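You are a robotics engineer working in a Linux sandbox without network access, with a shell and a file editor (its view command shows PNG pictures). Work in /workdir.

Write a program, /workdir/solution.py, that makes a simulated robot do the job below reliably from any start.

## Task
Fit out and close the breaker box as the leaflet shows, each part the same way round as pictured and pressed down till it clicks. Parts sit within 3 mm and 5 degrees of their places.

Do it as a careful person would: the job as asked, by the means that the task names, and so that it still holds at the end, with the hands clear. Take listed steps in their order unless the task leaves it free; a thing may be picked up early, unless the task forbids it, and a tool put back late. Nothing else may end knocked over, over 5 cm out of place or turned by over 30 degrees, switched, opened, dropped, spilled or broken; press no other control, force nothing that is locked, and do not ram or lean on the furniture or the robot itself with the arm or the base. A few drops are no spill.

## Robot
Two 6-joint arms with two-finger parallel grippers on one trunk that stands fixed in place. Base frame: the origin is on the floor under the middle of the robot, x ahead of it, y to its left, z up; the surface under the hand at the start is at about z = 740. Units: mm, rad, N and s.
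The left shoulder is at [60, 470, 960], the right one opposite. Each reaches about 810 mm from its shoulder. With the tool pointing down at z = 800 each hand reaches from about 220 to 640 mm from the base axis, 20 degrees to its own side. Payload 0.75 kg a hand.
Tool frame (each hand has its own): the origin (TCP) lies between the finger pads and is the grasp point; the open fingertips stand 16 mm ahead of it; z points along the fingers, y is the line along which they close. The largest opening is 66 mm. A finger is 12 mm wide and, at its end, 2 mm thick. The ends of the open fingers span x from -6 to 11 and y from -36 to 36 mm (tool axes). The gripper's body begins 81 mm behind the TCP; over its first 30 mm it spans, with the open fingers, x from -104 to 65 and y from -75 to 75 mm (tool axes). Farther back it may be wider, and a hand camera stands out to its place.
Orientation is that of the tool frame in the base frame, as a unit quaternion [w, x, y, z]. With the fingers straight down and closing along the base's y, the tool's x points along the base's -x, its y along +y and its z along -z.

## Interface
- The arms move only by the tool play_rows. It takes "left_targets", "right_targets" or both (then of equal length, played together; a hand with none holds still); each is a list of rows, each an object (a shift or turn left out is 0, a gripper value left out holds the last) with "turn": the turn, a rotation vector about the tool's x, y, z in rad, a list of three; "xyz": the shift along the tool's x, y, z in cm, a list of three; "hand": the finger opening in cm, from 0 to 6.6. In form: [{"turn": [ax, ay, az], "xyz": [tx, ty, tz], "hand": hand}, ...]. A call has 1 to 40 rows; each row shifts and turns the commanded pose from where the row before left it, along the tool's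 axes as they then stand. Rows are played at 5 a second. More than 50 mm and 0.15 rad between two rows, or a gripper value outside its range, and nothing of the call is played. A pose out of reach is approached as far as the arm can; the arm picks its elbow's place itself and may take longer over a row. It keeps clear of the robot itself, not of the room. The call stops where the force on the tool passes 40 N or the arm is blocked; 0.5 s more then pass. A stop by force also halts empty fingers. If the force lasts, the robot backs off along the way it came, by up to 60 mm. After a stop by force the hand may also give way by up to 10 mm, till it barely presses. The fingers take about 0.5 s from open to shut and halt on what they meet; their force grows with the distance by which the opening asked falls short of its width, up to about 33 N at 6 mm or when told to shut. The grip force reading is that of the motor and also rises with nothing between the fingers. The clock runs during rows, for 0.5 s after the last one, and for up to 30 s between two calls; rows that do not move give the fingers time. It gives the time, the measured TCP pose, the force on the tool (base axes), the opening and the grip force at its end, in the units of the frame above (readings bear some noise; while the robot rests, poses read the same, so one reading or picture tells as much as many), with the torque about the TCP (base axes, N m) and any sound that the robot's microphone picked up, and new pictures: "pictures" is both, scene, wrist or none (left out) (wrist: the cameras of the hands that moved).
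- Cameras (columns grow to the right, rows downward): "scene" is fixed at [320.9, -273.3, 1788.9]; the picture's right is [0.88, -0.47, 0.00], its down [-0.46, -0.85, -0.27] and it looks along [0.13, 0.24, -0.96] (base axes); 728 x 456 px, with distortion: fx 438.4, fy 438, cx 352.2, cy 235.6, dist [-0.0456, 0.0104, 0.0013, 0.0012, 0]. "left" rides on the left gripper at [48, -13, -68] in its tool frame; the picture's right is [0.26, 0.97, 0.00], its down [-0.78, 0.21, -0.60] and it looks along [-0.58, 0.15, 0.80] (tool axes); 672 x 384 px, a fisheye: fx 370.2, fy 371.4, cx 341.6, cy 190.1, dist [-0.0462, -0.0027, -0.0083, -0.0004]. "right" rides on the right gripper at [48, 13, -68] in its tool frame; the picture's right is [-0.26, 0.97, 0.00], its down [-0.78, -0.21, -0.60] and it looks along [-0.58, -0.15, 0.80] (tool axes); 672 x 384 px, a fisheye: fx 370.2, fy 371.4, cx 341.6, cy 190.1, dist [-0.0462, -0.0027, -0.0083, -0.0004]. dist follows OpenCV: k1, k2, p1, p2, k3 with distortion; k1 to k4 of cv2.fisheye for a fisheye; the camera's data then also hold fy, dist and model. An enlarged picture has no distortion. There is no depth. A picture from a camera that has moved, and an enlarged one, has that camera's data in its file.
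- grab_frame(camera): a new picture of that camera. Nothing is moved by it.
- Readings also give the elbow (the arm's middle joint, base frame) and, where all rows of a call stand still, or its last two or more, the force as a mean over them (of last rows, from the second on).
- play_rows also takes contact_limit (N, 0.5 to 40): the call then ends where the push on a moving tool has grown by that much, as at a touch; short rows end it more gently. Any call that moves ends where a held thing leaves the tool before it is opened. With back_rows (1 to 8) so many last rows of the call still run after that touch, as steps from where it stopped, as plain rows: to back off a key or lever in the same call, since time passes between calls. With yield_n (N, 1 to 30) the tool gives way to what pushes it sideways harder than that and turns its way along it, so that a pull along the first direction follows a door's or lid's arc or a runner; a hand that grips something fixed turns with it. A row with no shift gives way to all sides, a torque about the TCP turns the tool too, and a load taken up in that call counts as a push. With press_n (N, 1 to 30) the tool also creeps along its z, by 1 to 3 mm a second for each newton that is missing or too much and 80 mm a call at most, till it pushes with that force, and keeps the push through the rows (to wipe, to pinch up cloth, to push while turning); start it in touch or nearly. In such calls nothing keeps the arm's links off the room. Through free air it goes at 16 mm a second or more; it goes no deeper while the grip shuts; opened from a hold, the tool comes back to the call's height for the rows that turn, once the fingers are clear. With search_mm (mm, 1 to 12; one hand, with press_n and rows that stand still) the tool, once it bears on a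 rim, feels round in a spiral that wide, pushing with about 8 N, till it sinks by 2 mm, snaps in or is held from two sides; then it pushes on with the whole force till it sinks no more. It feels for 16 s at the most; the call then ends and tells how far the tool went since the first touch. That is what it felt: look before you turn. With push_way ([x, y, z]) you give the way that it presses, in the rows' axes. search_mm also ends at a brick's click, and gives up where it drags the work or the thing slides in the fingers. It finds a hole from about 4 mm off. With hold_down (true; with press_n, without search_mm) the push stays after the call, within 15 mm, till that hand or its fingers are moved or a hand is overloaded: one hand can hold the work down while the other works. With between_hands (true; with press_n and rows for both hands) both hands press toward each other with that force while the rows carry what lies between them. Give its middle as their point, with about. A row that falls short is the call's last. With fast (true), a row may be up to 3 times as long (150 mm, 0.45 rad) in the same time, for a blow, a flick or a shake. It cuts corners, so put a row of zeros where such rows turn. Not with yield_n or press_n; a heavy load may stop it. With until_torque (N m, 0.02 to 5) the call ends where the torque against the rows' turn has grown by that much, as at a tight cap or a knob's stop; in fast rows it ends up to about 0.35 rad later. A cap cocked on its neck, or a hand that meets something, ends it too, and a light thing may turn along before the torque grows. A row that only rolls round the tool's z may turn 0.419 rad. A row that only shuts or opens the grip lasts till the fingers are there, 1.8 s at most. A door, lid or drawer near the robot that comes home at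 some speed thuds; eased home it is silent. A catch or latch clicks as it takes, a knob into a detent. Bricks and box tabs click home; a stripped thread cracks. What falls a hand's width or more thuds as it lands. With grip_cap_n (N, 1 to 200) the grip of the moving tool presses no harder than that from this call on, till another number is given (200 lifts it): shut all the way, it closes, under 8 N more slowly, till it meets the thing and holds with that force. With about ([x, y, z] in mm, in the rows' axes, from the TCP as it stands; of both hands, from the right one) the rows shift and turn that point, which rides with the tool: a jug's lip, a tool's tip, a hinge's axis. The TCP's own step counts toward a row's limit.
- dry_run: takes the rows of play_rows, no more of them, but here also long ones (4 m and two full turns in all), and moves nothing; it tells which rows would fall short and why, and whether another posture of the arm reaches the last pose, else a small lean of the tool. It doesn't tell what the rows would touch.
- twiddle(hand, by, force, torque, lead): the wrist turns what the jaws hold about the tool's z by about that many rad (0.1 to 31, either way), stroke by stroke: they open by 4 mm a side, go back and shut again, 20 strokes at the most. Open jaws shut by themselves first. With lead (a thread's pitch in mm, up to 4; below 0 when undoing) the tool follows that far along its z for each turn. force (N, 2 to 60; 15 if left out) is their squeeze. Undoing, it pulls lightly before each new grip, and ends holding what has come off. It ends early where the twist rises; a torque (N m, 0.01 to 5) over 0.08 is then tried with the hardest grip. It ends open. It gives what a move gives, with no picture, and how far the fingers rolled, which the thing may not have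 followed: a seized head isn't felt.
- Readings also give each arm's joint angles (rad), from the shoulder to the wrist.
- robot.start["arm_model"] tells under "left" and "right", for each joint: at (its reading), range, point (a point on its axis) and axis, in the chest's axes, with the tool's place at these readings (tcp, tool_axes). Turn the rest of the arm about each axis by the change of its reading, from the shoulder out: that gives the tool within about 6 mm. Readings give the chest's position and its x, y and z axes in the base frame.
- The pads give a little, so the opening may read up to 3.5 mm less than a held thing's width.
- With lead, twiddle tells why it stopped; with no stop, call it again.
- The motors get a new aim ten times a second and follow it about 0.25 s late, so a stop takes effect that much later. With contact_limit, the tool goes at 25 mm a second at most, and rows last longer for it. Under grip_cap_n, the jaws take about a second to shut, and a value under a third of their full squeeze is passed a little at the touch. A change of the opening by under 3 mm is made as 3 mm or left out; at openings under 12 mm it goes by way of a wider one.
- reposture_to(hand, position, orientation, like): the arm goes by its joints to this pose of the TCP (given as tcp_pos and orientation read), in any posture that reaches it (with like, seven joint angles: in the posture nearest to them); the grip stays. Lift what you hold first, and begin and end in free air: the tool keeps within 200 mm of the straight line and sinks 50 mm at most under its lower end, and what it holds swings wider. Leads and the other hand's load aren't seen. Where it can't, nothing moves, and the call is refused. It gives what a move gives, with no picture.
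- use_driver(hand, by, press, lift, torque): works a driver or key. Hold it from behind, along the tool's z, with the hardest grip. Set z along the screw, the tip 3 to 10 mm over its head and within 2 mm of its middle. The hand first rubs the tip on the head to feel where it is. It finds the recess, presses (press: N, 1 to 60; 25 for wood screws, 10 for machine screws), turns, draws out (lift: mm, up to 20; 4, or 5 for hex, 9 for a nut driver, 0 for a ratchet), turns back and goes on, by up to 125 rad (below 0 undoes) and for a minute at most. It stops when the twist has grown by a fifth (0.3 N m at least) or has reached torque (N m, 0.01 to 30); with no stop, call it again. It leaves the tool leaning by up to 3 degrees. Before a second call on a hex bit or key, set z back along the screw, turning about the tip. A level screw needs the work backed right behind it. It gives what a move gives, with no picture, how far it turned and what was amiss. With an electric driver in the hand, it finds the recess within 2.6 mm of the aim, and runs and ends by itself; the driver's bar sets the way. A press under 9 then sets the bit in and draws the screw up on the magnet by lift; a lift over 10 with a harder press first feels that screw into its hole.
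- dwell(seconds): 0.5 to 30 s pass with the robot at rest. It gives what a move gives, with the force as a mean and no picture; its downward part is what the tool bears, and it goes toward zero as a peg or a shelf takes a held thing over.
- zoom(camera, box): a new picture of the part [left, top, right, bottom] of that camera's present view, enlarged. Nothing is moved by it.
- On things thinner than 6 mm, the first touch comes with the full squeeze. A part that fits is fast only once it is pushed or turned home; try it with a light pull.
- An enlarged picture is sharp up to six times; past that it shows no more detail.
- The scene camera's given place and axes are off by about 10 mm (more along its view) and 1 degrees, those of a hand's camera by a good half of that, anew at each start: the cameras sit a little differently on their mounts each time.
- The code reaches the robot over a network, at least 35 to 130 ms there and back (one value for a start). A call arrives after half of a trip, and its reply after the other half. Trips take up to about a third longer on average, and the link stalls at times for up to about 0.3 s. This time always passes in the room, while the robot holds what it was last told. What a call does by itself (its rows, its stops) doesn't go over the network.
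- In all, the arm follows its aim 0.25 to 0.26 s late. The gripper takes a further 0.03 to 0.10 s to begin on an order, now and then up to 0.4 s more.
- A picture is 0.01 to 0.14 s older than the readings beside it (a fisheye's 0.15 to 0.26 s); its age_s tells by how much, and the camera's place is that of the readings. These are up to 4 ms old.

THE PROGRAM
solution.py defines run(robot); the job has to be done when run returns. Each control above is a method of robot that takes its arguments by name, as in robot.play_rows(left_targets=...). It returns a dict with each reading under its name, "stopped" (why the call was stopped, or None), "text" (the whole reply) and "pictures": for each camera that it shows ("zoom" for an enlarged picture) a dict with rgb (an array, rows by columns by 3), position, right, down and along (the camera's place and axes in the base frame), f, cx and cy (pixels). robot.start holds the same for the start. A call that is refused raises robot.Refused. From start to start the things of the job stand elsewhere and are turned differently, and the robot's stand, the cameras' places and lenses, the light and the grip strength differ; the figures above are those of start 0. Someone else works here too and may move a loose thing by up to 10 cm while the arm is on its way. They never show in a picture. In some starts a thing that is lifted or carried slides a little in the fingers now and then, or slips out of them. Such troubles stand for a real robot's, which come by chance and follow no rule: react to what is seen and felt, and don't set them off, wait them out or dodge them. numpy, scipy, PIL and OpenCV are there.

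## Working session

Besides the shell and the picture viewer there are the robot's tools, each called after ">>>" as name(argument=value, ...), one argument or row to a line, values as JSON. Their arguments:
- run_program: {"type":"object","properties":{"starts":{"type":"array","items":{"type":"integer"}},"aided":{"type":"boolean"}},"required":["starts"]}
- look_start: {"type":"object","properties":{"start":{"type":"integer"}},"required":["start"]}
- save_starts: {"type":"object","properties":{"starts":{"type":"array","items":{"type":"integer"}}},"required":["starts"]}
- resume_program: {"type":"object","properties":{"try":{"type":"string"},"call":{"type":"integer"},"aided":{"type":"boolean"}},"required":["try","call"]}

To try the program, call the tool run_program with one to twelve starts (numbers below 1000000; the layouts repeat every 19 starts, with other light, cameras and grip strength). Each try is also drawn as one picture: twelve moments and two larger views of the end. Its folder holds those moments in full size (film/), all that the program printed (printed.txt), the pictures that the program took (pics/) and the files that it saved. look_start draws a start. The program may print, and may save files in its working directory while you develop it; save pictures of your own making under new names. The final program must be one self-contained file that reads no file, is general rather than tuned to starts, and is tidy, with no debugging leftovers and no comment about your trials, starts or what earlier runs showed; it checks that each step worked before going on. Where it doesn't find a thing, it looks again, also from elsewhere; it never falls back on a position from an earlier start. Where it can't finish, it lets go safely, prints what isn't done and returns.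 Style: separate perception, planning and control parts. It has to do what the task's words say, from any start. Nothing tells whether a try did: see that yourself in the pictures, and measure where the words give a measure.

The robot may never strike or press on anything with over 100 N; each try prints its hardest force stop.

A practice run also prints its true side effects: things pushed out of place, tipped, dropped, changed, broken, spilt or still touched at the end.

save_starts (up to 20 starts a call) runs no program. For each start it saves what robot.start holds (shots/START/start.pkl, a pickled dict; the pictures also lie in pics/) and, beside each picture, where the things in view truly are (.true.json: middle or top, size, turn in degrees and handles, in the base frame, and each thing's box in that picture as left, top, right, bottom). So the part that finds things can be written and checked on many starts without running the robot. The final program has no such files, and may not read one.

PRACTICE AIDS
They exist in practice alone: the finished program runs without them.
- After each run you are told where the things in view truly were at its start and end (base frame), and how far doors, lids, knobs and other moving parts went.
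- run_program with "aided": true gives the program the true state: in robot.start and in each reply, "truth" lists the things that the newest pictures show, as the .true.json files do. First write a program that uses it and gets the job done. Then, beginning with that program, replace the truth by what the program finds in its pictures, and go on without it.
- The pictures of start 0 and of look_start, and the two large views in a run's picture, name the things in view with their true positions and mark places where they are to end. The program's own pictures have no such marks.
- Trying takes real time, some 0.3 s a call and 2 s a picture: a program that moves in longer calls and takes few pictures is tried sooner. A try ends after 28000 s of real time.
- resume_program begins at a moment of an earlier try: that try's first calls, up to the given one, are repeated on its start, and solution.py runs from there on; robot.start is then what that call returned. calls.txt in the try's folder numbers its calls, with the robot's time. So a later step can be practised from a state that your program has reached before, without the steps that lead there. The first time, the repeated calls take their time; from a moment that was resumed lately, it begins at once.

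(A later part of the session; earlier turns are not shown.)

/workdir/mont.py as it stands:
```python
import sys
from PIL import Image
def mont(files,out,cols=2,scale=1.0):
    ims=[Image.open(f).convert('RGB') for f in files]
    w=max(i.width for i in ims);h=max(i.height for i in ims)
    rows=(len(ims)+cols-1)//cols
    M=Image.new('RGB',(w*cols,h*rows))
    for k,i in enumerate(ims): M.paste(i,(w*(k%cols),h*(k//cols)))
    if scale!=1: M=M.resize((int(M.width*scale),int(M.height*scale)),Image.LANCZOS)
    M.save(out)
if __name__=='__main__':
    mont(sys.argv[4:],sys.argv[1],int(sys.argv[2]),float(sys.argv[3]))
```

>>> run_program(
  starts=[95,97,98,99,101,102,105,106,108,111,112],
  aided=true,
)

```text
start 95: the program ran to its end; ended at 1690 s after 1142 calls; force stops 0; side effects: none; picture: runs/027_start95/film.png
truly, at the start (base frame, mm): neutral bar middle [430.0, -235.0, 763.0], turned -90.0 degrees; earth bar middle [430.0, -330.0, 763.0], turned -90.0 degrees; cable entry middle [353.0, -189.0, 755.0], turned -87.0 degrees; cable entry middle [368.0, -280.0, 757.0], turned -90.0 degrees; red-lever main switch middle [662.0, 293.0, 764.0], turned 0.0 degrees; blue-lever safety switch middle [642.0, 190.0, 766.0], turned 5.0 degrees; orange-lever breaker middle [425.0, 250.0, 783.0], turned -90.0 degrees; black-lever breaker middle [425.0, 350.0, 783.0], turned -90.0 degrees; black-lever breaker middle [425.0, 200.0, 783.0], turned -90.0 degrees; green-lever breaker middle [425.0, 300.0, 783.0], turned -90.0 degrees; green-lever breaker middle [425.0, 150.0, 783.0], turned -90.0 degrees; comb busbar middle [389.0, -88.0, 755.0], turned 6.0 degrees; front cover middle [560.0, -310.0, 778.0], turned -90.0 degrees; blanking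 plate middle [434.0, -187.0, 754.0], turned 91.0 degrees; blanking plate middle [368.0, -405.0, 754.0], turned -90.0 degrees; breaker box board middle [490.0, -30.0, 748.0], turned -90.0 degrees
truly, at the end (base frame, mm): neutral bar middle [604.0, 19.0, 766.0], turned -89.0 degrees; earth bar middle [604.0, -77.0, 766.0], turned 90.0 degrees; cable entry middle [469.0, -89.0, 763.0], turned 90.0 degrees; cable entry middle [469.0, 31.0, 763.0], turned -90.0 degrees; red-lever main switch middle [546.0, 52.0, 790.0], turned -90.0 degrees; blue-lever safety switch middle [546.0, 16.0, 790.0], turned -90.0 degrees; orange-lever breaker middle [546.0, -11.0, 790.0], turned -90.0 degrees; black-lever breaker middle [546.0, -29.0, 790.0], turned -90.0 degrees; black-lever breaker middle [546.0, -47.0, 790.0], turned -90.0 degrees; green-lever breaker middle [546.0, -83.0, 790.0], turned -90.0 degrees; green-lever breaker middle [546.0, -65.0, 790.0], turned -91.0 degrees; comb busbar middle [510.0, -38.0, 799.0], turned -89.0 degrees; front cover middle [546.0, -29.0, 802.0], turned -90.0 degrees; blanking plate middle [546.0, -119.0, 820.0], turned 91.0 degrees; blanking plate middle [546.0, -101.0, 820.0], turned 90.0 degrees; brown carton left bottom flap middle [383.0, -925.0, 748.0], turned to 0.0 degrees (shut 90.0, open 0.0)
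truly, parts that move: brown carton left bottom flap turns from 90 (shut) to 0 (open) degrees: 0 at the start, 0 to 0 on the way, 0 at the end
The breaker box is fitted out and closed.

start 97: the program ran to its end; ended at 901 s after 747 calls; force stops 0; side effects: none; picture: runs/027_start97/film.png
truly, at the start (base frame, mm): neutral bar middle [331.0, -188.0, 754.0], turned -26.0 degrees; earth bar middle [380.0, -330.0, 763.0], turned -90.0 degrees; cable entry middle [343.0, -301.0, 755.0], turned 138.0 degrees; cable entry middle [286.0, -302.0, 755.0], turned 13.0 degrees; red-lever main switch middle [515.0, 315.0, 783.0], turned -90.0 degrees; blue-lever safety switch middle [612.0, 195.0, 764.0], turned 0.0 degrees; orange-lever breaker middle [375.0, 250.0, 783.0], turned -90.0 degrees; black-lever breaker middle [375.0, 350.0, 783.0], turned -90.0 degrees; black-lever breaker middle [375.0, 200.0, 783.0], turned -90.0 degrees; green-lever breaker middle [375.0, 300.0, 783.0], turned -90.0 degrees; green-lever breaker middle [375.0, 150.0, 783.0], turned -90.0 degrees; comb busbar middle [328.0, -30.0, 763.0], turned -90.0 degrees; front cover middle [510.0, -310.0, 778.0], turned -90.0 degrees; blanking plate middle [318.0, -355.0, 754.0], turned -90.0 degrees; blanking plate middle [349.0, -422.0, 754.0], turned -172.0 degrees; breaker box board middle [440.0, -30.0, 748.0], turned -90.0 degrees
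truly, at the end (base frame, mm): neutral bar middle [453.0, 142.0, 754.0], turned 149.0 degrees; earth bar middle [380.0, -330.0, 763.0], turned -90.0 degrees; cable entry middle [418.0, -90.0, 763.0], turned -90.0 degrees; cable entry middle [418.0, 30.0, 763.0], turned -90.0 degrees; red-lever main switch middle [515.0, 315.0, 783.0], turned -90.0 degrees; blue-lever safety switch middle [612.0, 195.0, 764.0], turned 0.0 degrees; orange-lever breaker middle [375.0, 250.0, 783.0], turned -90.0 degrees; black-lever breaker middle [375.0, 350.0, 783.0], turned -90.0 degrees; black-lever breaker middle [375.0, 200.0, 783.0], turned -90.0 degrees; green-lever breaker middle [375.0, 300.0, 783.0], turned -90.0 degrees; green-lever breaker middle [375.0, 150.0, 783.0], turned -90.0 degrees; comb busbar middle [329.0, -36.0, 763.0], turned -90.0 degrees; front cover middle [510.0, -310.0, 778.0], turned -90.0 degrees; blanking plate middle [318.0, -355.0, 754.0], turned -90.0 degrees; blanking plate middle [349.0, -422.0, 754.0], turned -172.0 degrees; blue work t-shirt middle [473.0, 563.0, 788.0], its own corners (two of the hem, then the upper outer ends) [[464.0, 657.0, 747.0], [492.0, 553.0, 746.0], [343.0, 643.0, 756.0], [532.0, 632.0, 745.0]], the middle of its top edge [440.0, 452.0, 748.0], 12% lying open
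truly, parts that move: brown carton left bottom flap turns from 90 (shut) to 0 (open) degrees: 0 at the start, 0 to 0 on the way, 0 at the end
Setback: the neutral bar is not where it was
Setback: the neutral bar is not where it was
Setback: the neutral bar is not where it was
Setback: the neutral bar is not where it was
Setback: the neutral bar is not where it was
Setback: the neutral bar is not where it was
Setback: the fingers did not take hold as planned
Setback: the neutral bar is not where it was
Setback: the neutral bar is not where it was
Setback: the neutral bar is not where it was
Giving up: too many setbacks.
Not done: fitting the neutral bar, fitting the earth bar, fitting the main switch, fitting the safety switch, fitting the orange breaker, fitting the black breaker, fitting the black breaker, fitting the green breaker, fitting the green breaker, fitting the busbar, fitting the cover, fitting the blanking plate, fitting the blanking plate

start 98: the program ran to its end; ended at 1787 s after 1272 calls; force stops 0; side effects: none; picture: runs/027_start98/film.png
truly, at the start (base frame, mm): neutral bar middle [321.0, -77.0, 750.0], turned -88.0 degrees; earth bar middle [430.0, -330.0, 763.0], turned -90.0 degrees; cable entry middle [368.0, -215.0, 757.0], turned -90.0 degrees; cable entry middle [424.0, -183.0, 755.0], turned 176.0 degrees; red-lever main switch middle [660.0, 320.0, 764.0], turned 0.0 degrees; blue-lever safety switch middle [667.0, 135.0, 763.0], turned 0.0 degrees; orange-lever breaker middle [425.0, 250.0, 783.0], turned -90.0 degrees; black-lever breaker middle [425.0, 350.0, 783.0], turned -90.0 degrees; black-lever breaker middle [425.0, 200.0, 783.0], turned -90.0 degrees; green-lever breaker middle [425.0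, 300.0, 783.0], turned -90.0 degrees; green-lever breaker middle [425.0, 150.0, 783.0], turned -90.0 degrees; comb busbar middle [378.0, -30.0, 763.0], turned -90.0 degrees; front cover middle [560.0, -310.0, 778.0], turned -90.0 degrees; blanking plate middle [368.0, -355.0, 754.0], turned -90.0 degrees; blanking plate middle [428.0, -417.0, 754.0], turned -123.0 degrees; breaker box board middle [490.0, -30.0, 748.0], turned -90.0 degrees
truly, at the end (base frame, mm): neutral bar middle [603.0, 19.0, 766.0], turned 90.0 degrees; earth bar middle [603.0, -77.0, 766.0], turned 90.0 degrees; cable entry middle [468.0, 31.0, 763.0], turned -90.0 degrees; cable entry middle [468.0, -89.0, 763.0], turned 90.0 degrees; red-lever main switch middle [545.0, 52.0, 789.0], turned -90.0 degrees; blue-lever safety switch middle [545.0, 16.0, 790.0], turned -90.0 degrees; orange-lever breaker middle [545.0, -11.0, 790.0], turned -91.0 degrees; black-lever breaker middle [545.0, -29.0, 790.0], turned -90.0 degrees; black-lever breaker middle [545.0, -47.0, 790.0], turned -91.0 degrees; green-lever breaker middle [545.0, -83.0, 790.0], turned -90.0 degrees; green-lever breaker middle [545.0, -65.0, 789.0], turned -91.0 degrees; comb busbar middle [509.0, -38.0, 799.0], turned -90.0 degrees; front cover middle [545.0, -29.0, 802.0], turned -90.0 degrees; blanking plate middle [545.0, -101.0, 820.0], turned -90.0 degrees; blanking plate middle [545.0, -119.0, 820.0], turned 90.0 degrees; brown carton left bottom flap middle [383.0, -925.0, 748.0], turned to 0.0 degrees (shut 90.0, open 0.0)
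truly, parts that move: brown carton left bottom flap turns from 90 (shut) to 0 (open) degrees: 0 at the start, 0 to 0 on the way, 0 at the end
Setback: the base does not go where it should
The breaker box is fitted out and closed.

start 99: the program ran to its end; ended at 1225 s after 810 calls; force stops 0; side effects: none; picture: runs/027_start99/film.png
truly, at the start (base frame, mm): neutral bar middle [380.0, -135.0, 763.0], turned -90.0 degrees; earth bar middle [380.0, -230.0, 763.0], turned -90.0 degrees; cable entry middle [318.0, -115.0, 757.0], turned -90.0 degrees; cable entry middle [318.0, -180.0, 757.0], turned -90.0 degrees; red-lever main switch middle [589.0, 411.0, 766.0], turned -14.0 degrees; blue-lever safety switch middle [580.0, 299.0, 766.0], turned 47.0 degrees; orange-lever breaker middle [375.0, 350.0, 783.0], turned -90.0 degrees; black-lever breaker middle [375.0, 450.0, 783.0], turned -90.0 degrees; black-lever breaker middle [375.0, 300.0, 783.0], turned -90.0 degrees; green-lever breaker middle [375.0, 400.0, 783.0], turned -90.0 degrees; green-lever breaker middle [375.0, 250.0, 783.0], turned -90.0 degrees; comb busbar middle [328.0, 70.0, 763.0], turned -90.0 degrees; front cover middle [567.0, -268.0, 776.0], turned -95.0 degrees; blanking plate middle [318.0, -255.0, 754.0], turned -90.0 degrees; blanking plate middle [289.0, -330.0, 754.0], turned -15.0 degrees; breaker box board middle [440.0, 70.0, 748.0], turned -90.0 degrees
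truly, at the end (base frame, mm): neutral bar middle [554.0, 119.0, 766.0], turned -90.0 degrees; earth bar middle [553.0, 23.0, 766.0], turned 90.0 degrees; cable entry middle [419.0, 131.0, 763.0], turned 90.0 degrees; cable entry middle [419.0, 11.0, 763.0], turned 90.0 degrees; red-lever main switch middle [496.0, 152.0, 790.0], turned -90.0 degrees; blue-lever safety switch middle [496.0, 116.0, 790.0], turned -90.0 degrees; orange-lever breaker middle [496.0, 89.0, 790.0], turned -90.0 degrees; black-lever breaker middle [496.0, 53.0, 790.0], turned -90.0 degrees; black-lever breaker middle [496.0, 71.0, 790.0], turned -90.0 degrees; green-lever breaker middle [495.0, 17.0, 790.0], turned -90.0 degrees; green-lever breaker middle [495.0, 35.0, 790.0], turned -89.0 degrees; comb busbar middle [460.0, 62.0, 799.0], turned -90.0 degrees; front cover middle [496.0, 71.0, 802.0], turned -90.0 degrees; blanking plate middle [495.0, -19.0, 820.0], turned 90.0 degrees; blanking plate middle [495.0, -1.0, 820.0], turned -90.0 degrees; brown carton left bottom flap middle [333.0, -825.0, 748.0], turned to 0.0 degrees (shut 90.0, open 0.0)
truly, parts that move: brown carton left bottom flap turns from 90 (shut) to 0 (open) degrees: 0 at the start, 0 to 0 on the way, 0 at the end
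The breaker box is fitted out and closed.

start 101: the program ran to its end; ended at 2349 s after 1995 calls; force stops 1, the hardest at 40 N; side effects: none; picture: runs/027_start101/film.png
truly, at the start (base frame, mm): neutral bar middle [380.0, -135.0, 763.0], turned -90.0 degrees; earth bar middle [380.0, -230.0, 763.0], turned -90.0 degrees; cable entry middle [318.0, -115.0, 757.0], turned -90.0 degrees; cable entry middle [318.0, -180.0, 757.0], turned -90.0 degrees; red-lever main switch middle [515.0, 415.0, 783.0], turned -90.0 degrees; blue-lever safety switch middle [578.0, 324.0, 766.0], turned -8.0 degrees; orange-lever breaker middle [375.0, 350.0, 783.0], turned -90.0 degrees; black-lever breaker middle [375.0, 450.0, 783.0], turned -90.0 degrees; black-lever breaker middle [375.0, 300.0, 783.0], turned -90.0 degrees; green-lever breaker middle [375.0, 400.0, 783.0], turned -90.0 degrees; green-lever breaker middle [375.0, 250.0, 783.0], turned -90.0 degrees; comb busbar middle [328.0, 70.0, 763.0], turned -90.0 degrees; front cover middle [510.0, -210.0, 778.0], turned -90.0 degrees; blanking plate middle [318.0, -255.0, 754.0], turned -90.0 degrees; blanking plate middle [306.0, -337.0, 754.0], turned -123.0 degrees; breaker box base middle [495.0, 70.0, 767.0], turned -90.0 degrees
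truly, at the end (base frame, mm): cable entry middle [417.0, 132.0, 763.0], turned -91.0 degrees; cable entry middle [417.0, 12.0, 763.0], turned 90.0 degrees; red-lever main switch middle [494.0, 153.0, 790.0], turned -90.0 degrees; blue-lever safety switch middle [494.0, 117.0, 790.0], turned -90.0 degrees; orange-lever breaker middle [493.0, 90.0, 789.0], turned -90.0 degrees; black-lever breaker middle [494.0, 54.0, 790.0], turned -90.0 degrees; black-lever breaker middle [494.0, 72.0, 789.0], turned -90.0 degrees; green-lever breaker middle [494.0, 18.0, 790.0], turned -90.0 degrees; green-lever breaker middle [493.0, 36.0, 789.0], turned -90.0 degrees; comb busbar middle [458.0, 63.0, 799.0], turned -90.0 degrees; front cover middle [494.0, 72.0, 802.0], turned -90.0 degrees; blanking plate middle [494.0, 0.0, 820.0], turned 90.0 degrees; brown carton left bottom flap middle [333.0, -825.0, 748.0], turned to 0.0 degrees (shut 90.0, open 0.0); brown carton front bottom flap middle [329.0, -860.0, 742.0], turned to 0.0 degrees (shut 90.0, open 0.0); brown carton left wall middle [415.0, -825.0, 748.0], turned to 2.0 degrees (shut 90.0, open 0.0); blue work t-shirt middle [472.0, 663.0, 788.0], its own corners (two of the hem, then the upper outer ends) [[464.0, 758.0, 747.0], [491.0, 653.0, 746.0], [343.0, 743.0, 756.0], [532.0, 733.0, 745.0]], the middle of its top edge [440.0, 552.0, 748.0], 12% lying open
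truly, parts that move: brown carton left bottom flap turns from 90 (shut) to 0 (open) degrees: 0 at the start, 0 to 0 on the way, 0 at the end; brown carton front bottom flap turns from 90 (shut) to 0 (open) degrees: 0 at the start, 0 to 0 on the way, 0 at the end; brown carton left wall turns from 90 (shut) to 0 (open) degrees: 2 at the start, 2 to 2 on the way, 2 at the end
Setback: the blanking plate does not click
Setback: the fingers did not take hold as planned
Setback: no blanking plate is to be seen
Setback: the blanking plate had to be pushed free
Setback: no blanking plate is to be seen
Setback: the blanking plate is not where it was
Setback: no blanking plate is to be seen
Setback: the blanking plate is not where it was
Setback: the blanking plate is not where it was
Setback: the blanking plate is not where it was
Setback: no blanking plate is to be seen
Setback: the blanking plate is not where it was
Giving up: too many setbacks.
Not done: fitting the blanking plate

start 102: the program ran to its end; ended at 1087 s after 768 calls; force stops 0; side effects: none; picture: runs/027_start102/film.png
truly, at the start (base frame, mm): neutral bar middle [380.0, -285.0, 763.0], turned -90.0 degrees; earth bar middle [380.0, -380.0, 763.0], turned -90.0 degrees; cable entry middle [318.0, -265.0, 757.0], turned -90.0 degrees; cable entry middle [318.0, -330.0, 757.0], turned -90.0 degrees; red-lever main switch middle [542.0, 244.0, 786.0], turned -32.0 degrees; blue-lever safety switch middle [583.0, 130.0, 766.0], turned 35.0 degrees; orange-lever breaker middle [375.0, 200.0, 783.0], turned -90.0 degrees; black-lever breaker middle [375.0, 300.0, 783.0], turned -90.0 degrees; black-lever breaker middle [375.0, 150.0, 783.0], turned -90.0 degrees;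 green-lever breaker middle [375.0, 250.0, 783.0], turned -90.0 degrees; green-lever breaker middle [375.0, 100.0, 783.0], turned -90.0 degrees; comb busbar middle [329.0, -80.0, 763.0], turned -90.0 degrees; front cover middle [510.0, -360.0, 778.0], turned -90.0 degrees; blanking plate middle [318.0, -405.0, 754.0], turned -90.0 degrees; blanking plate middle [342.0, -496.0, 752.0], turned -61.0 degrees; breaker box board middle [440.0, -80.0, 748.0], turned -90.0 degrees
truly, at the end (base frame, mm): neutral bar middle [553.0, -32.0, 766.0], turned -91.0 degrees; earth bar middle [553.0, -128.0, 766.0], turned -90.0 degrees; cable entry middle [418.0, -20.0, 763.0], turned 90.0 degrees; cable entry middle [418.0, -140.0, 763.0], turned -90.0 degrees; red-lever main switch middle [495.0, 1.0, 790.0], turned -90.0 degrees; blue-lever safety switch middle [495.0, -35.0, 790.0], turned -89.0 degrees; orange-lever breaker middle [495.0, -62.0, 790.0], turned -90.0 degrees; black-lever breaker middle [495.0, -98.0, 790.0], turned -90.0 degrees; black-lever breaker middle [495.0, -80.0, 790.0], turned -90.0 degrees; green-lever breaker middle [495.0, -134.0, 790.0], turned -91.0 degrees; green-lever breaker middle [495.0, -116.0, 790.0], turned -91.0 degrees; comb busbar middle [459.0, -89.0, 799.0], turned -90.0 degrees; front cover middle [495.0, -80.0, 802.0], turned -90.0 degrees; blanking plate middle [495.0, -152.0, 820.0], turned 90.0 degrees; blanking plate middle [495.0, -170.0, 820.0], turned 90.0 degrees; red tape gun middle [454.0, -781.0, 769.0], turned 10.0 degrees
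The breaker box is fitted out and closed.

start 105: the program ran to its end; ended at 1673 s after 1255 calls; force stops 1, the hardest at 40 N; side effects: none; picture: runs/027_start105/film.png
truly, at the start (base frame, mm): neutral bar middle [430.0, -185.0, 763.0], turned -90.0 degrees; earth bar middle [430.0, -280.0, 763.0], turned -90.0 degrees; cable entry middle [368.0, -165.0, 757.0], turned -90.0 degrees; cable entry middle [368.0, -230.0, 757.0], turned -90.0 degrees; red-lever main switch middle [626.0, 381.0, 766.0], turned 55.0 degrees; blue-lever safety switch middle [571.0, 207.0, 786.0], turned 21.0 degrees; orange-lever breaker middle [425.0, 300.0, 783.0], turned -90.0 degrees; black-lever breaker middle [425.0, 400.0, 783.0], turned -90.0 degrees; black-lever breaker middle [425.0, 250.0, 783.0], turned -90.0 degrees; green-lever breaker middle [425.0, 350.0, 783.0], turned -90.0 degrees; green-lever breaker middle [425.0, 200.0, 783.0], turned -90.0 degrees; comb busbar middle [378.0, 20.0, 763.0], turned -90.0 degrees; front cover middle [560.0, -260.0, 778.0], turned -90.0 degrees; blanking plate middle [368.0, -305.0, 754.0], turned -90.0 degrees; blanking plate middle [348.0, -384.0, 754.0], turned -104.0 degrees; breaker box board middle [490.0, 20.0, 748.0], turned -90.0 degrees
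truly, at the end (base frame, mm): neutral bar middle [604.0, 67.0, 766.0], turned -89.0 degrees; earth bar middle [604.0, -29.0, 766.0], turned -90.0 degrees; cable entry middle [470.0, 79.0, 763.0], turned -89.0 degrees; cable entry middle [470.0, -41.0, 763.0], turned 90.0 degrees; red-lever main switch middle [546.0, 100.0, 790.0], turned -90.0 degrees; blue-lever safety switch middle [546.0, 64.0, 790.0], turned -90.0 degrees; orange-lever breaker middle [546.0, 37.0, 790.0], turned -90.0 degrees; black-lever breaker middle [546.0, 1.0, 790.0], turned -91.0 degrees; black-lever breaker middle [546.0, 19.0, 790.0], turned -90.0 degrees; green-lever breaker middle [546.0, -17.0, 790.0], turned -91.0 degrees; green-lever breaker middle [546.0, -35.0, 790.0], turned -91.0 degrees; comb busbar middle [511.0, 10.0, 799.0], turned -90.0 degrees; front cover middle [546.0, 19.0, 802.0], turned -90.0 degrees; blanking plate middle [546.0, -71.0, 820.0], turned -90.0 degrees; blanking plate middle [546.0, -53.0, 820.0], turned 90.0 degrees; brown carton left bottom flap middle [383.0, -875.0, 748.0], turned to 0.0 degrees (shut 90.0, open 0.0)
truly, parts that move: brown carton left bottom flap turns from 90 (shut) to 0 (open) degrees: 0 at the start, 0 to 0 on the way, 0 at the end
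Setback: the green breaker is not where it was
Setback: the green breaker is not where it was
Setback: the green breaker is not where it was
Setback: the green breaker is not where it was
Setback: the green breaker is not where it was
Setback: the left arm was stopped: stopped in row 4 (left hand): the held thing left the tool; the commanded pose is now the measured one
Setback: the left arm was stopped: stopped in row 6 (left hand): the held thing left the tool; the commanded pose is now the measured one
The breaker box is fitted out and closed.

start 106: the program ran to its end; ended at 1843 s after 1178 calls; force stops 1, the hardest at 40 N; side effects: none; picture: runs/027_start106/film.png
truly, at the start (base frame, mm): neutral bar middle [480.0, -185.0, 763.0], turned -90.0 degrees; earth bar middle [472.0, -238.0, 754.0], turned -177.0 degrees; cable entry middle [401.0, -36.0, 755.0], turned -86.0 degrees; cable entry middle [409.0, -153.0, 755.0], turned 166.0 degrees; red-lever main switch middle [615.0, 365.0, 783.0], turned -90.0 degrees; blue-lever safety switch middle [701.0, 363.0, 766.0], turned -6.0 degrees; orange-lever breaker middle [475.0, 300.0, 783.0], turned -90.0 degrees; black-lever breaker middle [475.0, 400.0, 783.0], turned -90.0 degrees; black-lever breaker middle [475.0, 250.0, 783.0], turned -90.0 degrees; green-lever breaker middle [475.0, 350.0, 783.0], turned -90.0 degrees; green-lever breaker middle [475.0, 200.0, 783.0], turned -90.0 degrees; comb busbar middle [428.0, 20.0, 763.0], turned -90.0 degrees; front cover middle [610.0, -260.0, 778.0], turned -90.0 degrees; blanking plate middle [418.0, -305.0, 754.0], turned -90.0 degrees; blanking plate middle [440.0, -372.0, 754.0], turned -9.0 degrees; breaker box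 board middle [540.0, 20.0, 748.0], turned -90.0 degrees
truly, at the end (base frame, mm): neutral bar middle [653.0, 68.0, 766.0], turned -90.0 degrees; earth bar middle [653.0, -28.0, 766.0], turned 89.0 degrees; cable entry middle [518.0, -39.0, 763.0], turned 90.0 degrees; cable entry middle [519.0, 81.0, 763.0], turned 89.0 degrees; red-lever main switch middle [596.0, 101.0, 790.0], turned -90.0 degrees; blue-lever safety switch middle [595.0, 65.0, 790.0], turned -90.0 degrees; orange-lever breaker middle [595.0, 38.0, 790.0], turned -90.0 degrees; black-lever breaker middle [595.0, 20.0, 790.0], turned -91.0 degrees; black-lever breaker middle [595.0, 2.0, 790.0], turned -91.0 degrees; green-lever breaker middle [595.0, -34.0, 790.0], turned -91.0 degrees; green-lever breaker middle [595.0, -16.0, 790.0], turned -91.0 degrees; comb busbar middle [560.0, 12.0, 799.0], turned -90.0 degrees; front cover middle [595.0, 20.0, 802.0], turned -90.0 degrees; blanking plate middle [595.0, -70.0, 820.0], turned 90.0 degrees; blanking plate middle [595.0, -52.0, 820.0], turned -90.0 degrees; brown carton left bottom flap middle [433.0, -875.0, 748.0], turned to 0.0 degrees (shut 90.0, open 0.0)
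truly, parts that move: brown carton left bottom flap turns from 90 (shut) to 0 (open) degrees: 0 at the start, 0 to 0 on the way, 0 at the end
Setback: the left arm was stopped: stopped in row 5 (left hand): the held thing left the tool; the commanded pose is now the measured one
Setback: the right arm was stopped: stopped in row 5 (right hand): the held thing left the tool; the commanded pose is now the measured one
The breaker box is fitted out and closed.

start 108: the program ran to its end; ended at 1701 s after 1194 calls; force stops 3, the hardest at 40 N; side effects: none; picture: runs/027_start108/film.png
truly, at the start (base frame, mm): neutral bar middle [430.0, -135.0, 763.0], turned -90.0 degrees; earth bar middle [427.0, -201.0, 754.0], turned -173.0 degrees; cable entry middle [368.0, -115.0, 757.0], turned -90.0 degrees; cable entry middle [310.0, -255.0, 747.0], turned 110.0 degrees; red-lever main switch middle [663.0, 376.0, 764.0], turned 0.0 degrees; blue-lever safety switch middle [676.0, 190.0, 762.0], turned 6.0 degrees; orange-lever breaker middle [425.0, 350.0, 783.0], turned -90.0 degrees; black-lever breaker middle [425.0, 450.0, 783.0], turned -90.0 degrees; black-lever breaker middle [425.0, 300.0, 783.0], turned -90.0 degrees; green-lever breaker middle [425.0, 400.0, 783.0], turned -90.0 degrees; green-lever breaker middle [425.0, 250.0, 783.0], turned -90.0 degrees; comb busbar middle [322.0, -129.0, 747.0], turned -89.0 degrees; front cover middle [560.0, -210.0, 778.0], turned -90.0 degrees; blanking plate middle [368.0, -255.0, 754.0], turned -90.0 degrees; blanking plate middle [368.0, -305.0, 754.0], turned -90.0 degrees; breaker box board middle [490.0, 70.0, 748.0], turned -90.0 degrees
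truly, at the end (base frame, mm): neutral bar middle [604.0, 118.0, 766.0], turned -90.0 degrees; earth bar middle [604.0, 22.0, 766.0], turned 91.0 degrees; cable entry middle [470.0, 130.0, 763.0], turned -90.0 degrees; cable entry middle [470.0, 10.0, 763.0], turned 90.0 degrees; red-lever main switch middle [546.0, 151.0, 790.0], turned -90.0 degrees; blue-lever safety switch middle [546.0, 115.0, 790.0], turned -90.0 degrees; orange-lever breaker middle [546.0, 88.0, 790.0], turned -90.0 degrees; black-lever breaker middle [546.0, 70.0, 790.0], turned -91.0 degrees; black-lever breaker middle [546.0, 52.0, 789.0], turned -91.0 degrees; green-lever breaker middle [546.0, 34.0, 790.0], turned -90.0 degrees; green-lever breaker middle [546.0, 16.0, 789.0], turned -90.0 degrees; comb busbar middle [511.0, 61.0, 799.0], turned -90.0 degrees; front cover middle [546.0, 70.0, 802.0], turned -90.0 degrees; blanking plate middle [546.0, -2.0, 820.0], turned -90.0 degrees; blanking plate middle [546.0, -20.0, 820.0], turned 90.0 degrees; brown carton left bottom flap middle [383.0, -825.0, 748.0], turned to 0.0 degrees (shut 90.0, open 0.0)
truly, parts that move: brown carton left bottom flap turns from 90 (shut) to 0 (open) degrees: 0 at the start, 0 to 0 on the way, 0 at the end
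Setback: the left arm was stopped: stopped in row 40 (left hand): the force on the tool passed its limit at 40 N (the readings are from after the stop); the commanded pose is now the measured one
Setback: the left arm was stopped: stopped in row 5 (left hand): the held thing left the tool; the commanded pose is now the measured one
Setback: the left arm was stopped: stopped in row 9 (left hand): the force on the tool passed its limit at 40 N (the readings are from after the stop); the commanded pose is now the measured one
The breaker box is fitted out and closed.

start 111: the program ran to its end; ended at 1902 s after 1222 calls; force stops 0; side effects: none; picture: runs/027_start111/film.png
truly, at the start (base frame, mm): neutral bar middle [530.0, -135.0, 763.0], turned -90.0 degrees; earth bar middle [530.0, -230.0, 763.0], turned -90.0 degrees; cable entry middle [438.0, -98.0, 755.0], turned -36.0 degrees; cable entry middle [468.0, -180.0, 757.0], turned -90.0 degrees; red-lever main switch middle [738.0, 381.0, 766.0], turned -4.0 degrees; blue-lever safety switch middle [738.0, 293.0, 766.0], turned 12.0 degrees; orange-lever breaker middle [525.0, 350.0, 783.0], turned -90.0 degrees; black-lever breaker middle [525.0, 450.0, 783.0], turned -90.0 degrees; black-lever breaker middle [525.0, 300.0, 783.0], turned -90.0 degrees; green-lever breaker middle [525.0, 400.0, 783.0], turned -90.0 degrees; green-lever breaker middle [525.0, 250.0, 783.0], turned -90.0 degrees; comb busbar middle [478.0, 70.0, 763.0], turned -90.0 degrees; front cover middle [660.0, -210.0, 778.0], turned -90.0 degrees; blanking plate middle [468.0, -255.0, 754.0], turned -90.0 degrees; blanking plate middle [488.0, -343.0, 753.0], turned -65.0 degrees; breaker box board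 middle [590.0, 70.0, 748.0], turned -90.0 degrees
truly, at the end (base frame, mm): neutral bar middle [704.0, 117.0, 766.0], turned -90.0 degrees; earth bar middle [704.0, 21.0, 766.0], turned 91.0 degrees; cable entry middle [570.0, 9.0, 763.0], turned -90.0 degrees; cable entry middle [570.0, 129.0, 763.0], turned -90.0 degrees; red-lever main switch middle [646.0, 150.0, 790.0], turned -90.0 degrees; blue-lever safety switch middle [646.0, 114.0, 790.0], turned -90.0 degrees; orange-lever breaker middle [646.0, 87.0, 789.0], turned -90.0 degrees; black-lever breaker middle [646.0, 51.0, 790.0], turned -90.0 degrees; black-lever breaker middle [646.0, 69.0, 789.0], turned -90.0 degrees; green-lever breaker middle [646.0, 15.0, 790.0], turned -90.0 degrees; green-lever breaker middle [646.0, 33.0, 790.0], turned -90.0 degrees; comb busbar middle [611.0, 60.0, 799.0], turned -90.0 degrees; front cover middle [646.0, 69.0, 802.0], turned -90.0 degrees; blanking plate middle [646.0, -21.0, 820.0], turned -91.0 degrees; blanking plate middle [646.0, -3.0, 820.0], turned 89.0 degrees; brown carton left bottom flap middle [483.0, -825.0, 748.0], turned to 0.0 degrees (shut 90.0, open 0.0)
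truly, parts that move: brown carton left bottom flap turns from 90 (shut) to 0 (open) degrees: 0 at the start, 0 to 0 on the way, 0 at the end
The breaker box is fitted out and closed.

start 112: the program ran to its end; ended at 1754 s after 1159 calls; force stops 1, the hardest at 40 N; side effects: none; picture: runs/027_start112/film.png
truly, at the start (base frame, mm): neutral bar middle [369.0, -163.0, 750.0], turned -83.0 degrees; earth bar middle [480.0, -230.0, 763.0], turned -90.0 degrees; cable entry middle [365.0, -98.0, 751.0], turned -164.0 degrees; cable entry middle [418.0, -180.0, 757.0], turned -90.0 degrees; red-lever main switch middle [669.0, 374.0, 766.0], turned 50.0 degrees; blue-lever safety switch middle [722.0, 274.0, 763.0], turned 0.0 degrees; orange-lever breaker middle [475.0, 350.0, 783.0], turned -90.0 degrees; black-lever breaker middle [475.0, 450.0, 783.0], turned -90.0 degrees; black-lever breaker middle [475.0, 300.0, 783.0], turned -90.0 degrees; green-lever breaker middle [475.0, 400.0, 783.0], turned -90.0 degrees; green-lever breaker middle [475.0, 250.0, 783.0], turned -90.0 degrees; comb busbar middle [428.0, 70.0, 763.0], turned -90.0 degrees; front cover middle [610.0, -210.0, 778.0], turned -90.0 degrees; blanking plate middle [418.0, -255.0, 754.0], turned -90.0 degrees; blanking plate middle [424.0, -349.0, 750.0], turned 85.0 degrees; breaker box board middle [540.0, 70.0, 748.0], turned -90.0 degrees
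truly, at the end (base frame, mm): neutral bar middle [654.0, 117.0, 766.0], turned 90.0 degrees; earth bar middle [654.0, 21.0, 766.0], turned -90.0 degrees; cable entry middle [520.0, 9.0, 763.0], turned 90.0 degrees; cable entry middle [520.0, 129.0, 763.0], turned -90.0 degrees; red-lever main switch middle [596.0, 151.0, 789.0], turned -90.0 degrees; blue-lever safety switch middle [596.0, 115.0, 789.0], turned -90.0 degrees; orange-lever breaker middle [596.0, 87.0, 790.0], turned -90.0 degrees; black-lever breaker middle [596.0, 51.0, 790.0], turned -90.0 degrees; black-lever breaker middle [596.0, 70.0, 790.0], turned -90.0 degrees; green-lever breaker middle [596.0, 15.0, 790.0], turned -90.0 degrees; green-lever breaker middle [596.0, 33.0, 790.0], turned -90.0 degrees; comb busbar middle [564.0, 60.0, 799.0], turned 90.0 degrees; front cover middle [596.0, 69.0, 802.0], turned -90.0 degrees; blanking plate middle [596.0, -21.0, 820.0], turned -90.0 degrees; blanking plate middle [596.0, -3.0, 820.0], turned -91.0 degrees; brown carton left bottom flap middle [433.0, -825.0, 748.0], turned to 0.0 degrees (shut 90.0, open 0.0)
truly, parts that move: brown carton left bottom flap turns from 90 (shut) to 0 (open) degrees: 0 at the start, 0 to 0 on the way, 0 at the end
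Setback: the cable entry is not where it was
The breaker box is fitted out and closed.
```

```bash
cd /workdir && grep -E "=====|SETBACK" runs/027_start112/log.txt | sed -E 's/ real=.*mem=[0-9]+//' | tr '\n' ';'; echo; grep -E "busbar" runs/027_start112/log.txt | sed -E 's/survey (v[0-9]+).*(<busbar[^>]*>).*/survey \1 \2/; s/ +/ /g' | cut -c1-160; grep -h CRASH runs/027*/log.txt | head
```

```text
72 ===== t=93 cable entry;143 ===== t=198 cable entry;187 SETBACK the cable entry is not where it was ;242 ===== t=359 neutral bar;329 ===== t=507 earth bar;390 ===== t=615 main switch;475 ===== t=734 safety switch;602 ===== t=937 orange breaker;635 ===== t=981 black breaker;671 ===== t=1022 black breaker;744 ===== t=1130 green breaker;905 ===== t=1332 green breaker;972 ===== t=1440 busbar;1010 ===== t=1504 cover;1062 ===== t=1594 blanking plate;1098 ===== t=1657 blanking plate;1133 ===== t=1699 nest;
44 survey v44 <busbar [-109. 0. 16.] t3/0 err [2.8 0.2 0.9] dy-0>
206 survey v206 <busbar [-109. 0. 16.] t3/0 err [1.8 0.2 0.9] dy-0>
243 stray? busbar 5 0.27
972 ===== t=1440 real=1797 cpu=98 mem=260 busbar
982 lying <busbar [-108. 3. 15.] t3/0 err [3.6 1.7 0.1] dy1> v982 left 18.00 6.09
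990 carrying <busbar [-109. 2. 46.] t0/0 err [1.9 0.1 0.2] dy-0> v990
996 carrying <busbar [-54. -5. 65.] t4/2 err [-1.4 -0. -0. ] dy0> v996
```

```bash
cd /workdir && grep -E "=====|SETBACK" runs/027_start97/log.txt | sed -E 's/ real=.*mem=[0-9]+//' | tr '\n' ';'; echo; grep -E "neutral" runs/027_start97/log.txt | grep -v SETBACK | sed -E 's/survey (v[0-9]+).*(<neutral[^>]*>).*/survey \1 \2/; s/ +/ /g' | cut -c1-130 | head -50
```

```text
70 ===== t=106 cable entry;132 ===== t=192 cable entry;220 ===== t=306 neutral bar;256 SETBACK the neutral bar is not where it was ;281 SETBACK the neutral bar is not where it was ;347 SETBACK the neutral bar is not where it was ;413 SETBACK the neutral bar is not where it was ;477 SETBACK the neutral bar is not where it was ;543 SETBACK the neutral bar is not where it was ;617 SETBACK the fingers did not take hold as planned ;665 SETBACK the neutral bar is not where it was ;690 SETBACK the neutral bar is not where it was ;740 SETBACK the neutral bar is not where it was ;740 ===== t=885 nest;
32 survey v32 <neutral [-109. -159. 6.] t90/90 err [-0.2 -0.5 0.3]>
220 ===== t=306 real=417 cpu=41 mem=260 neutral bar
227 lying <neutral [-109. -158. 6.] t90/90 err [ 0.1 -0.3 0.4]> v227 right 52.00 9.09
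236 carrying <neutral [-109. -157. 36.] t87/90 err [0.4 0.4 0.9]> v236
240 carrying <neutral [-73. 61. 16.] t90/93 err [0.8 0.1 0.4]> v240
256 absent <neutral [-72. 63. 6.] t90/90 err [-0.9 -0.4 -0.2]> v256
274 survey v274 <neutral [-72. 62. 6.] t89/90 err [-1. -0.8 0.1]>
281 absent <neutral [-72. 62. 6.] t89/90 err [-1. -0.8 0.1]> v281
342 search v342 <neutral [-72. 62. 6.] t89/90 err [-0.8 -0.8 -0.4]>
347 absent <neutral [-72. 62. 6.] t89/90 err [-0.8 -0.8 -0.4]> v347
408 search v408 <neutral [-72. 62. 5.] t89/90 err [-0.7 -0.8 -0.5]>
413 absent <neutral [-72. 62. 5.] t89/90 err [-0.7 -0.8 -0.5]> v413
472 search v472 <neutral [-72. 62. 5.] t89/90 err [-0.7 -0.8 -0.5]>
477 absent <neutral [-72. 62. 5.] t89/90 err [-0.7 -0.8 -0.5]> v477
538 search v538 <neutral [-72. 62. 6.] t89/90 err [-0.7 -0.8 -0.5]>
543 absent <neutral [-72. 62. 6.] t89/90 err [-0.7 -0.8 -0.5]> v543
606 search v606 <neutral [-72. 62. 6.] t89/90 err [-0.7 -0.8 -0.5]>
611 lying <neutral [-84. 54. 6.] t86/90 err [-13.2 -8.6 -0.5]> v611 left 52.00 6.46
633 survey v633 <neutral [-74. 87. 6.] t89/90 err [-0.8 0.1 0.4]>
640 lying <neutral [-69. 74. 7.] t91/90 err [ 4.3 -13.2 0.8]> v640 left 30.00 7.36
649 carrying <neutral [-68. 68. 35.] t90/90 err [ 10.7 -18.6 -1. ]> v649
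653 carrying <neutral [ 12. 170. 16.] t90/90 err [-1.3 0.4 -0.9]> v653
665 absent <neutral [ 13. 171. 6.] t90/90 err [ 0.1 -1.1 -0.2]> v665
683 survey v683 <neutral [ 13. 172. 6.] t89/90 err [-0.1 -0.5 -0.2]>
690 absent <neutral [ 13. 172. 6.] t89/90 err [-0.1 -0.5 -0.2]> v690
735 search v735 <neutral [ 13. 172. 6.] t89/90 err [-0. -0.4 -0.2]>
740 absent <neutral [ 13. 172. 6.] t89/90 err [-0. -0.4 -0.2]> v740
```

```bash
cd /workdir && grep -E "^(256|281|347|611|640|665|690) +(fit|glance)" runs/027_start97/log.txt | cut -c1-110; grep -E "^(982|990|996) " runs/027_start112/log.txt | cut -c1-130; python3 mont.py tmp/m.png 3 0.7 runs/027_start97/v0256.jpg runs/027_start97/v0611.jpg runs/027_start97/v0665.jpg runs/027_start112/v0982.jpg runs/027_start112/v0990.jpg runs/027_start112/v0996.jpg
```

```text
256 glance left 0.05 582 [ 0.4  1.1 -0.5] base [55.1 -0.1  0. ] [-0.1  0.  -0.3]
256   fit [1.] [0.1] [0.1] [0.5] 0.19
281 glance left 0.05 607 [ 0.   0.7 -0.6] base [55.  -0.1  0. ] [-0.1  0.  -0.2]
281   fit [1. 1.] [0.1 0.8] [0.1 0.8] [0.3 1. ] 0.23
281   fit [1.] [0.1] [0.1] [0.5] 0.19
347 glance left 0.05 591 [ 0.3  1.2 -0.4] base [54.7 -0.3  0. ] [-0.1  0.  -0.1]
347   fit [1. 1.] [0.1 0.8] [0.1 0.8] [0.4 1. ] 0.21
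347   fit [1.] [0.1] [0.1] [0.5] 0.19
611 glance left 0.19 610 [1.1 6.2 5.4] base [54.4 -0.1 -0.1] [-0.1 -0.2 -0. ]
611   fit [1. 1.] [0.3 0.8] [0.3 0.8] [0.5 1. ] 0.21
611   fit [0.9] [0.8] [0.8] [0.6] 0.30
640 glance left 0.14 311 [-1.3  0.8  0.4] base [54.6  0.1 -0. ] [-0.1 -0.1 -0. ]
640   fit [1. 1.] [0.6 0.8] [0.6 0.8] [0.6 1. ] 0.26
640   fit [1.] [0.8] [0.8] [0.7] 0.33
665 glance left 0.06 579 [-0.1 -0.9  0.6] base [55.  0. -0.] [-0.1 -0.1 -0.1]
665   fit [1.] [0.6] [0.6] [0.7] 0.18
690 glance left 0.05 586 [-0.2 -0.3  1. ] base [55.  0. -0.] [-0.1 -0.1 -0.1]
690   fit [1. 1.] [0.2 0.8] [0.2 0.8] [0.3 1. ] 0.24
690   fit [1.] [0.6] [0.6] [0.7] 0.13
982 glance left 0.46 573 [-0.  -0.2 -0.3] base [-20.7   2.2   5.2] [ 0.3  2.5 -1.9]
982   fit [0.6 0.9] [0.6 0.8] [0.6 0.8] [0.9 0.6] 0.28
982   lying <busbar [-108.    3.   15.] t3/0 err [3.6 1.7 0.1] dy1> v982 left 18.00 6.09
990 glance left 0.44 739 [0.5 0.2 0.6] base [-20.3   2.    5.1] [ 0.3  2.4 -1.9]
990   held 0.27 0.41 0.12 0.45 0.45 20.66
990   carrying <busbar [-109.    2.   46.] t0/0 err [1.9 0.1 0.2] dy-0> v990
990   shift in hand [ 2.  -0.1 -0.3  0.2 -3.7 -0.3]
990 put True [-54.2  -6.1  41.6] [-0.  0.  1.]
996 glance left 0.43 1049 [-0.4 -0.7 -0.5] base [-20.7   2.    5.2] [ 0.3  2.5 -1.9]
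996   held 0.36 0.37 0.09 0.20 0.34 12.47
996   carrying <busbar [-54.  -5.  65.] t4/2 err [-1.4 -0.  -0. ] dy0> v996
```

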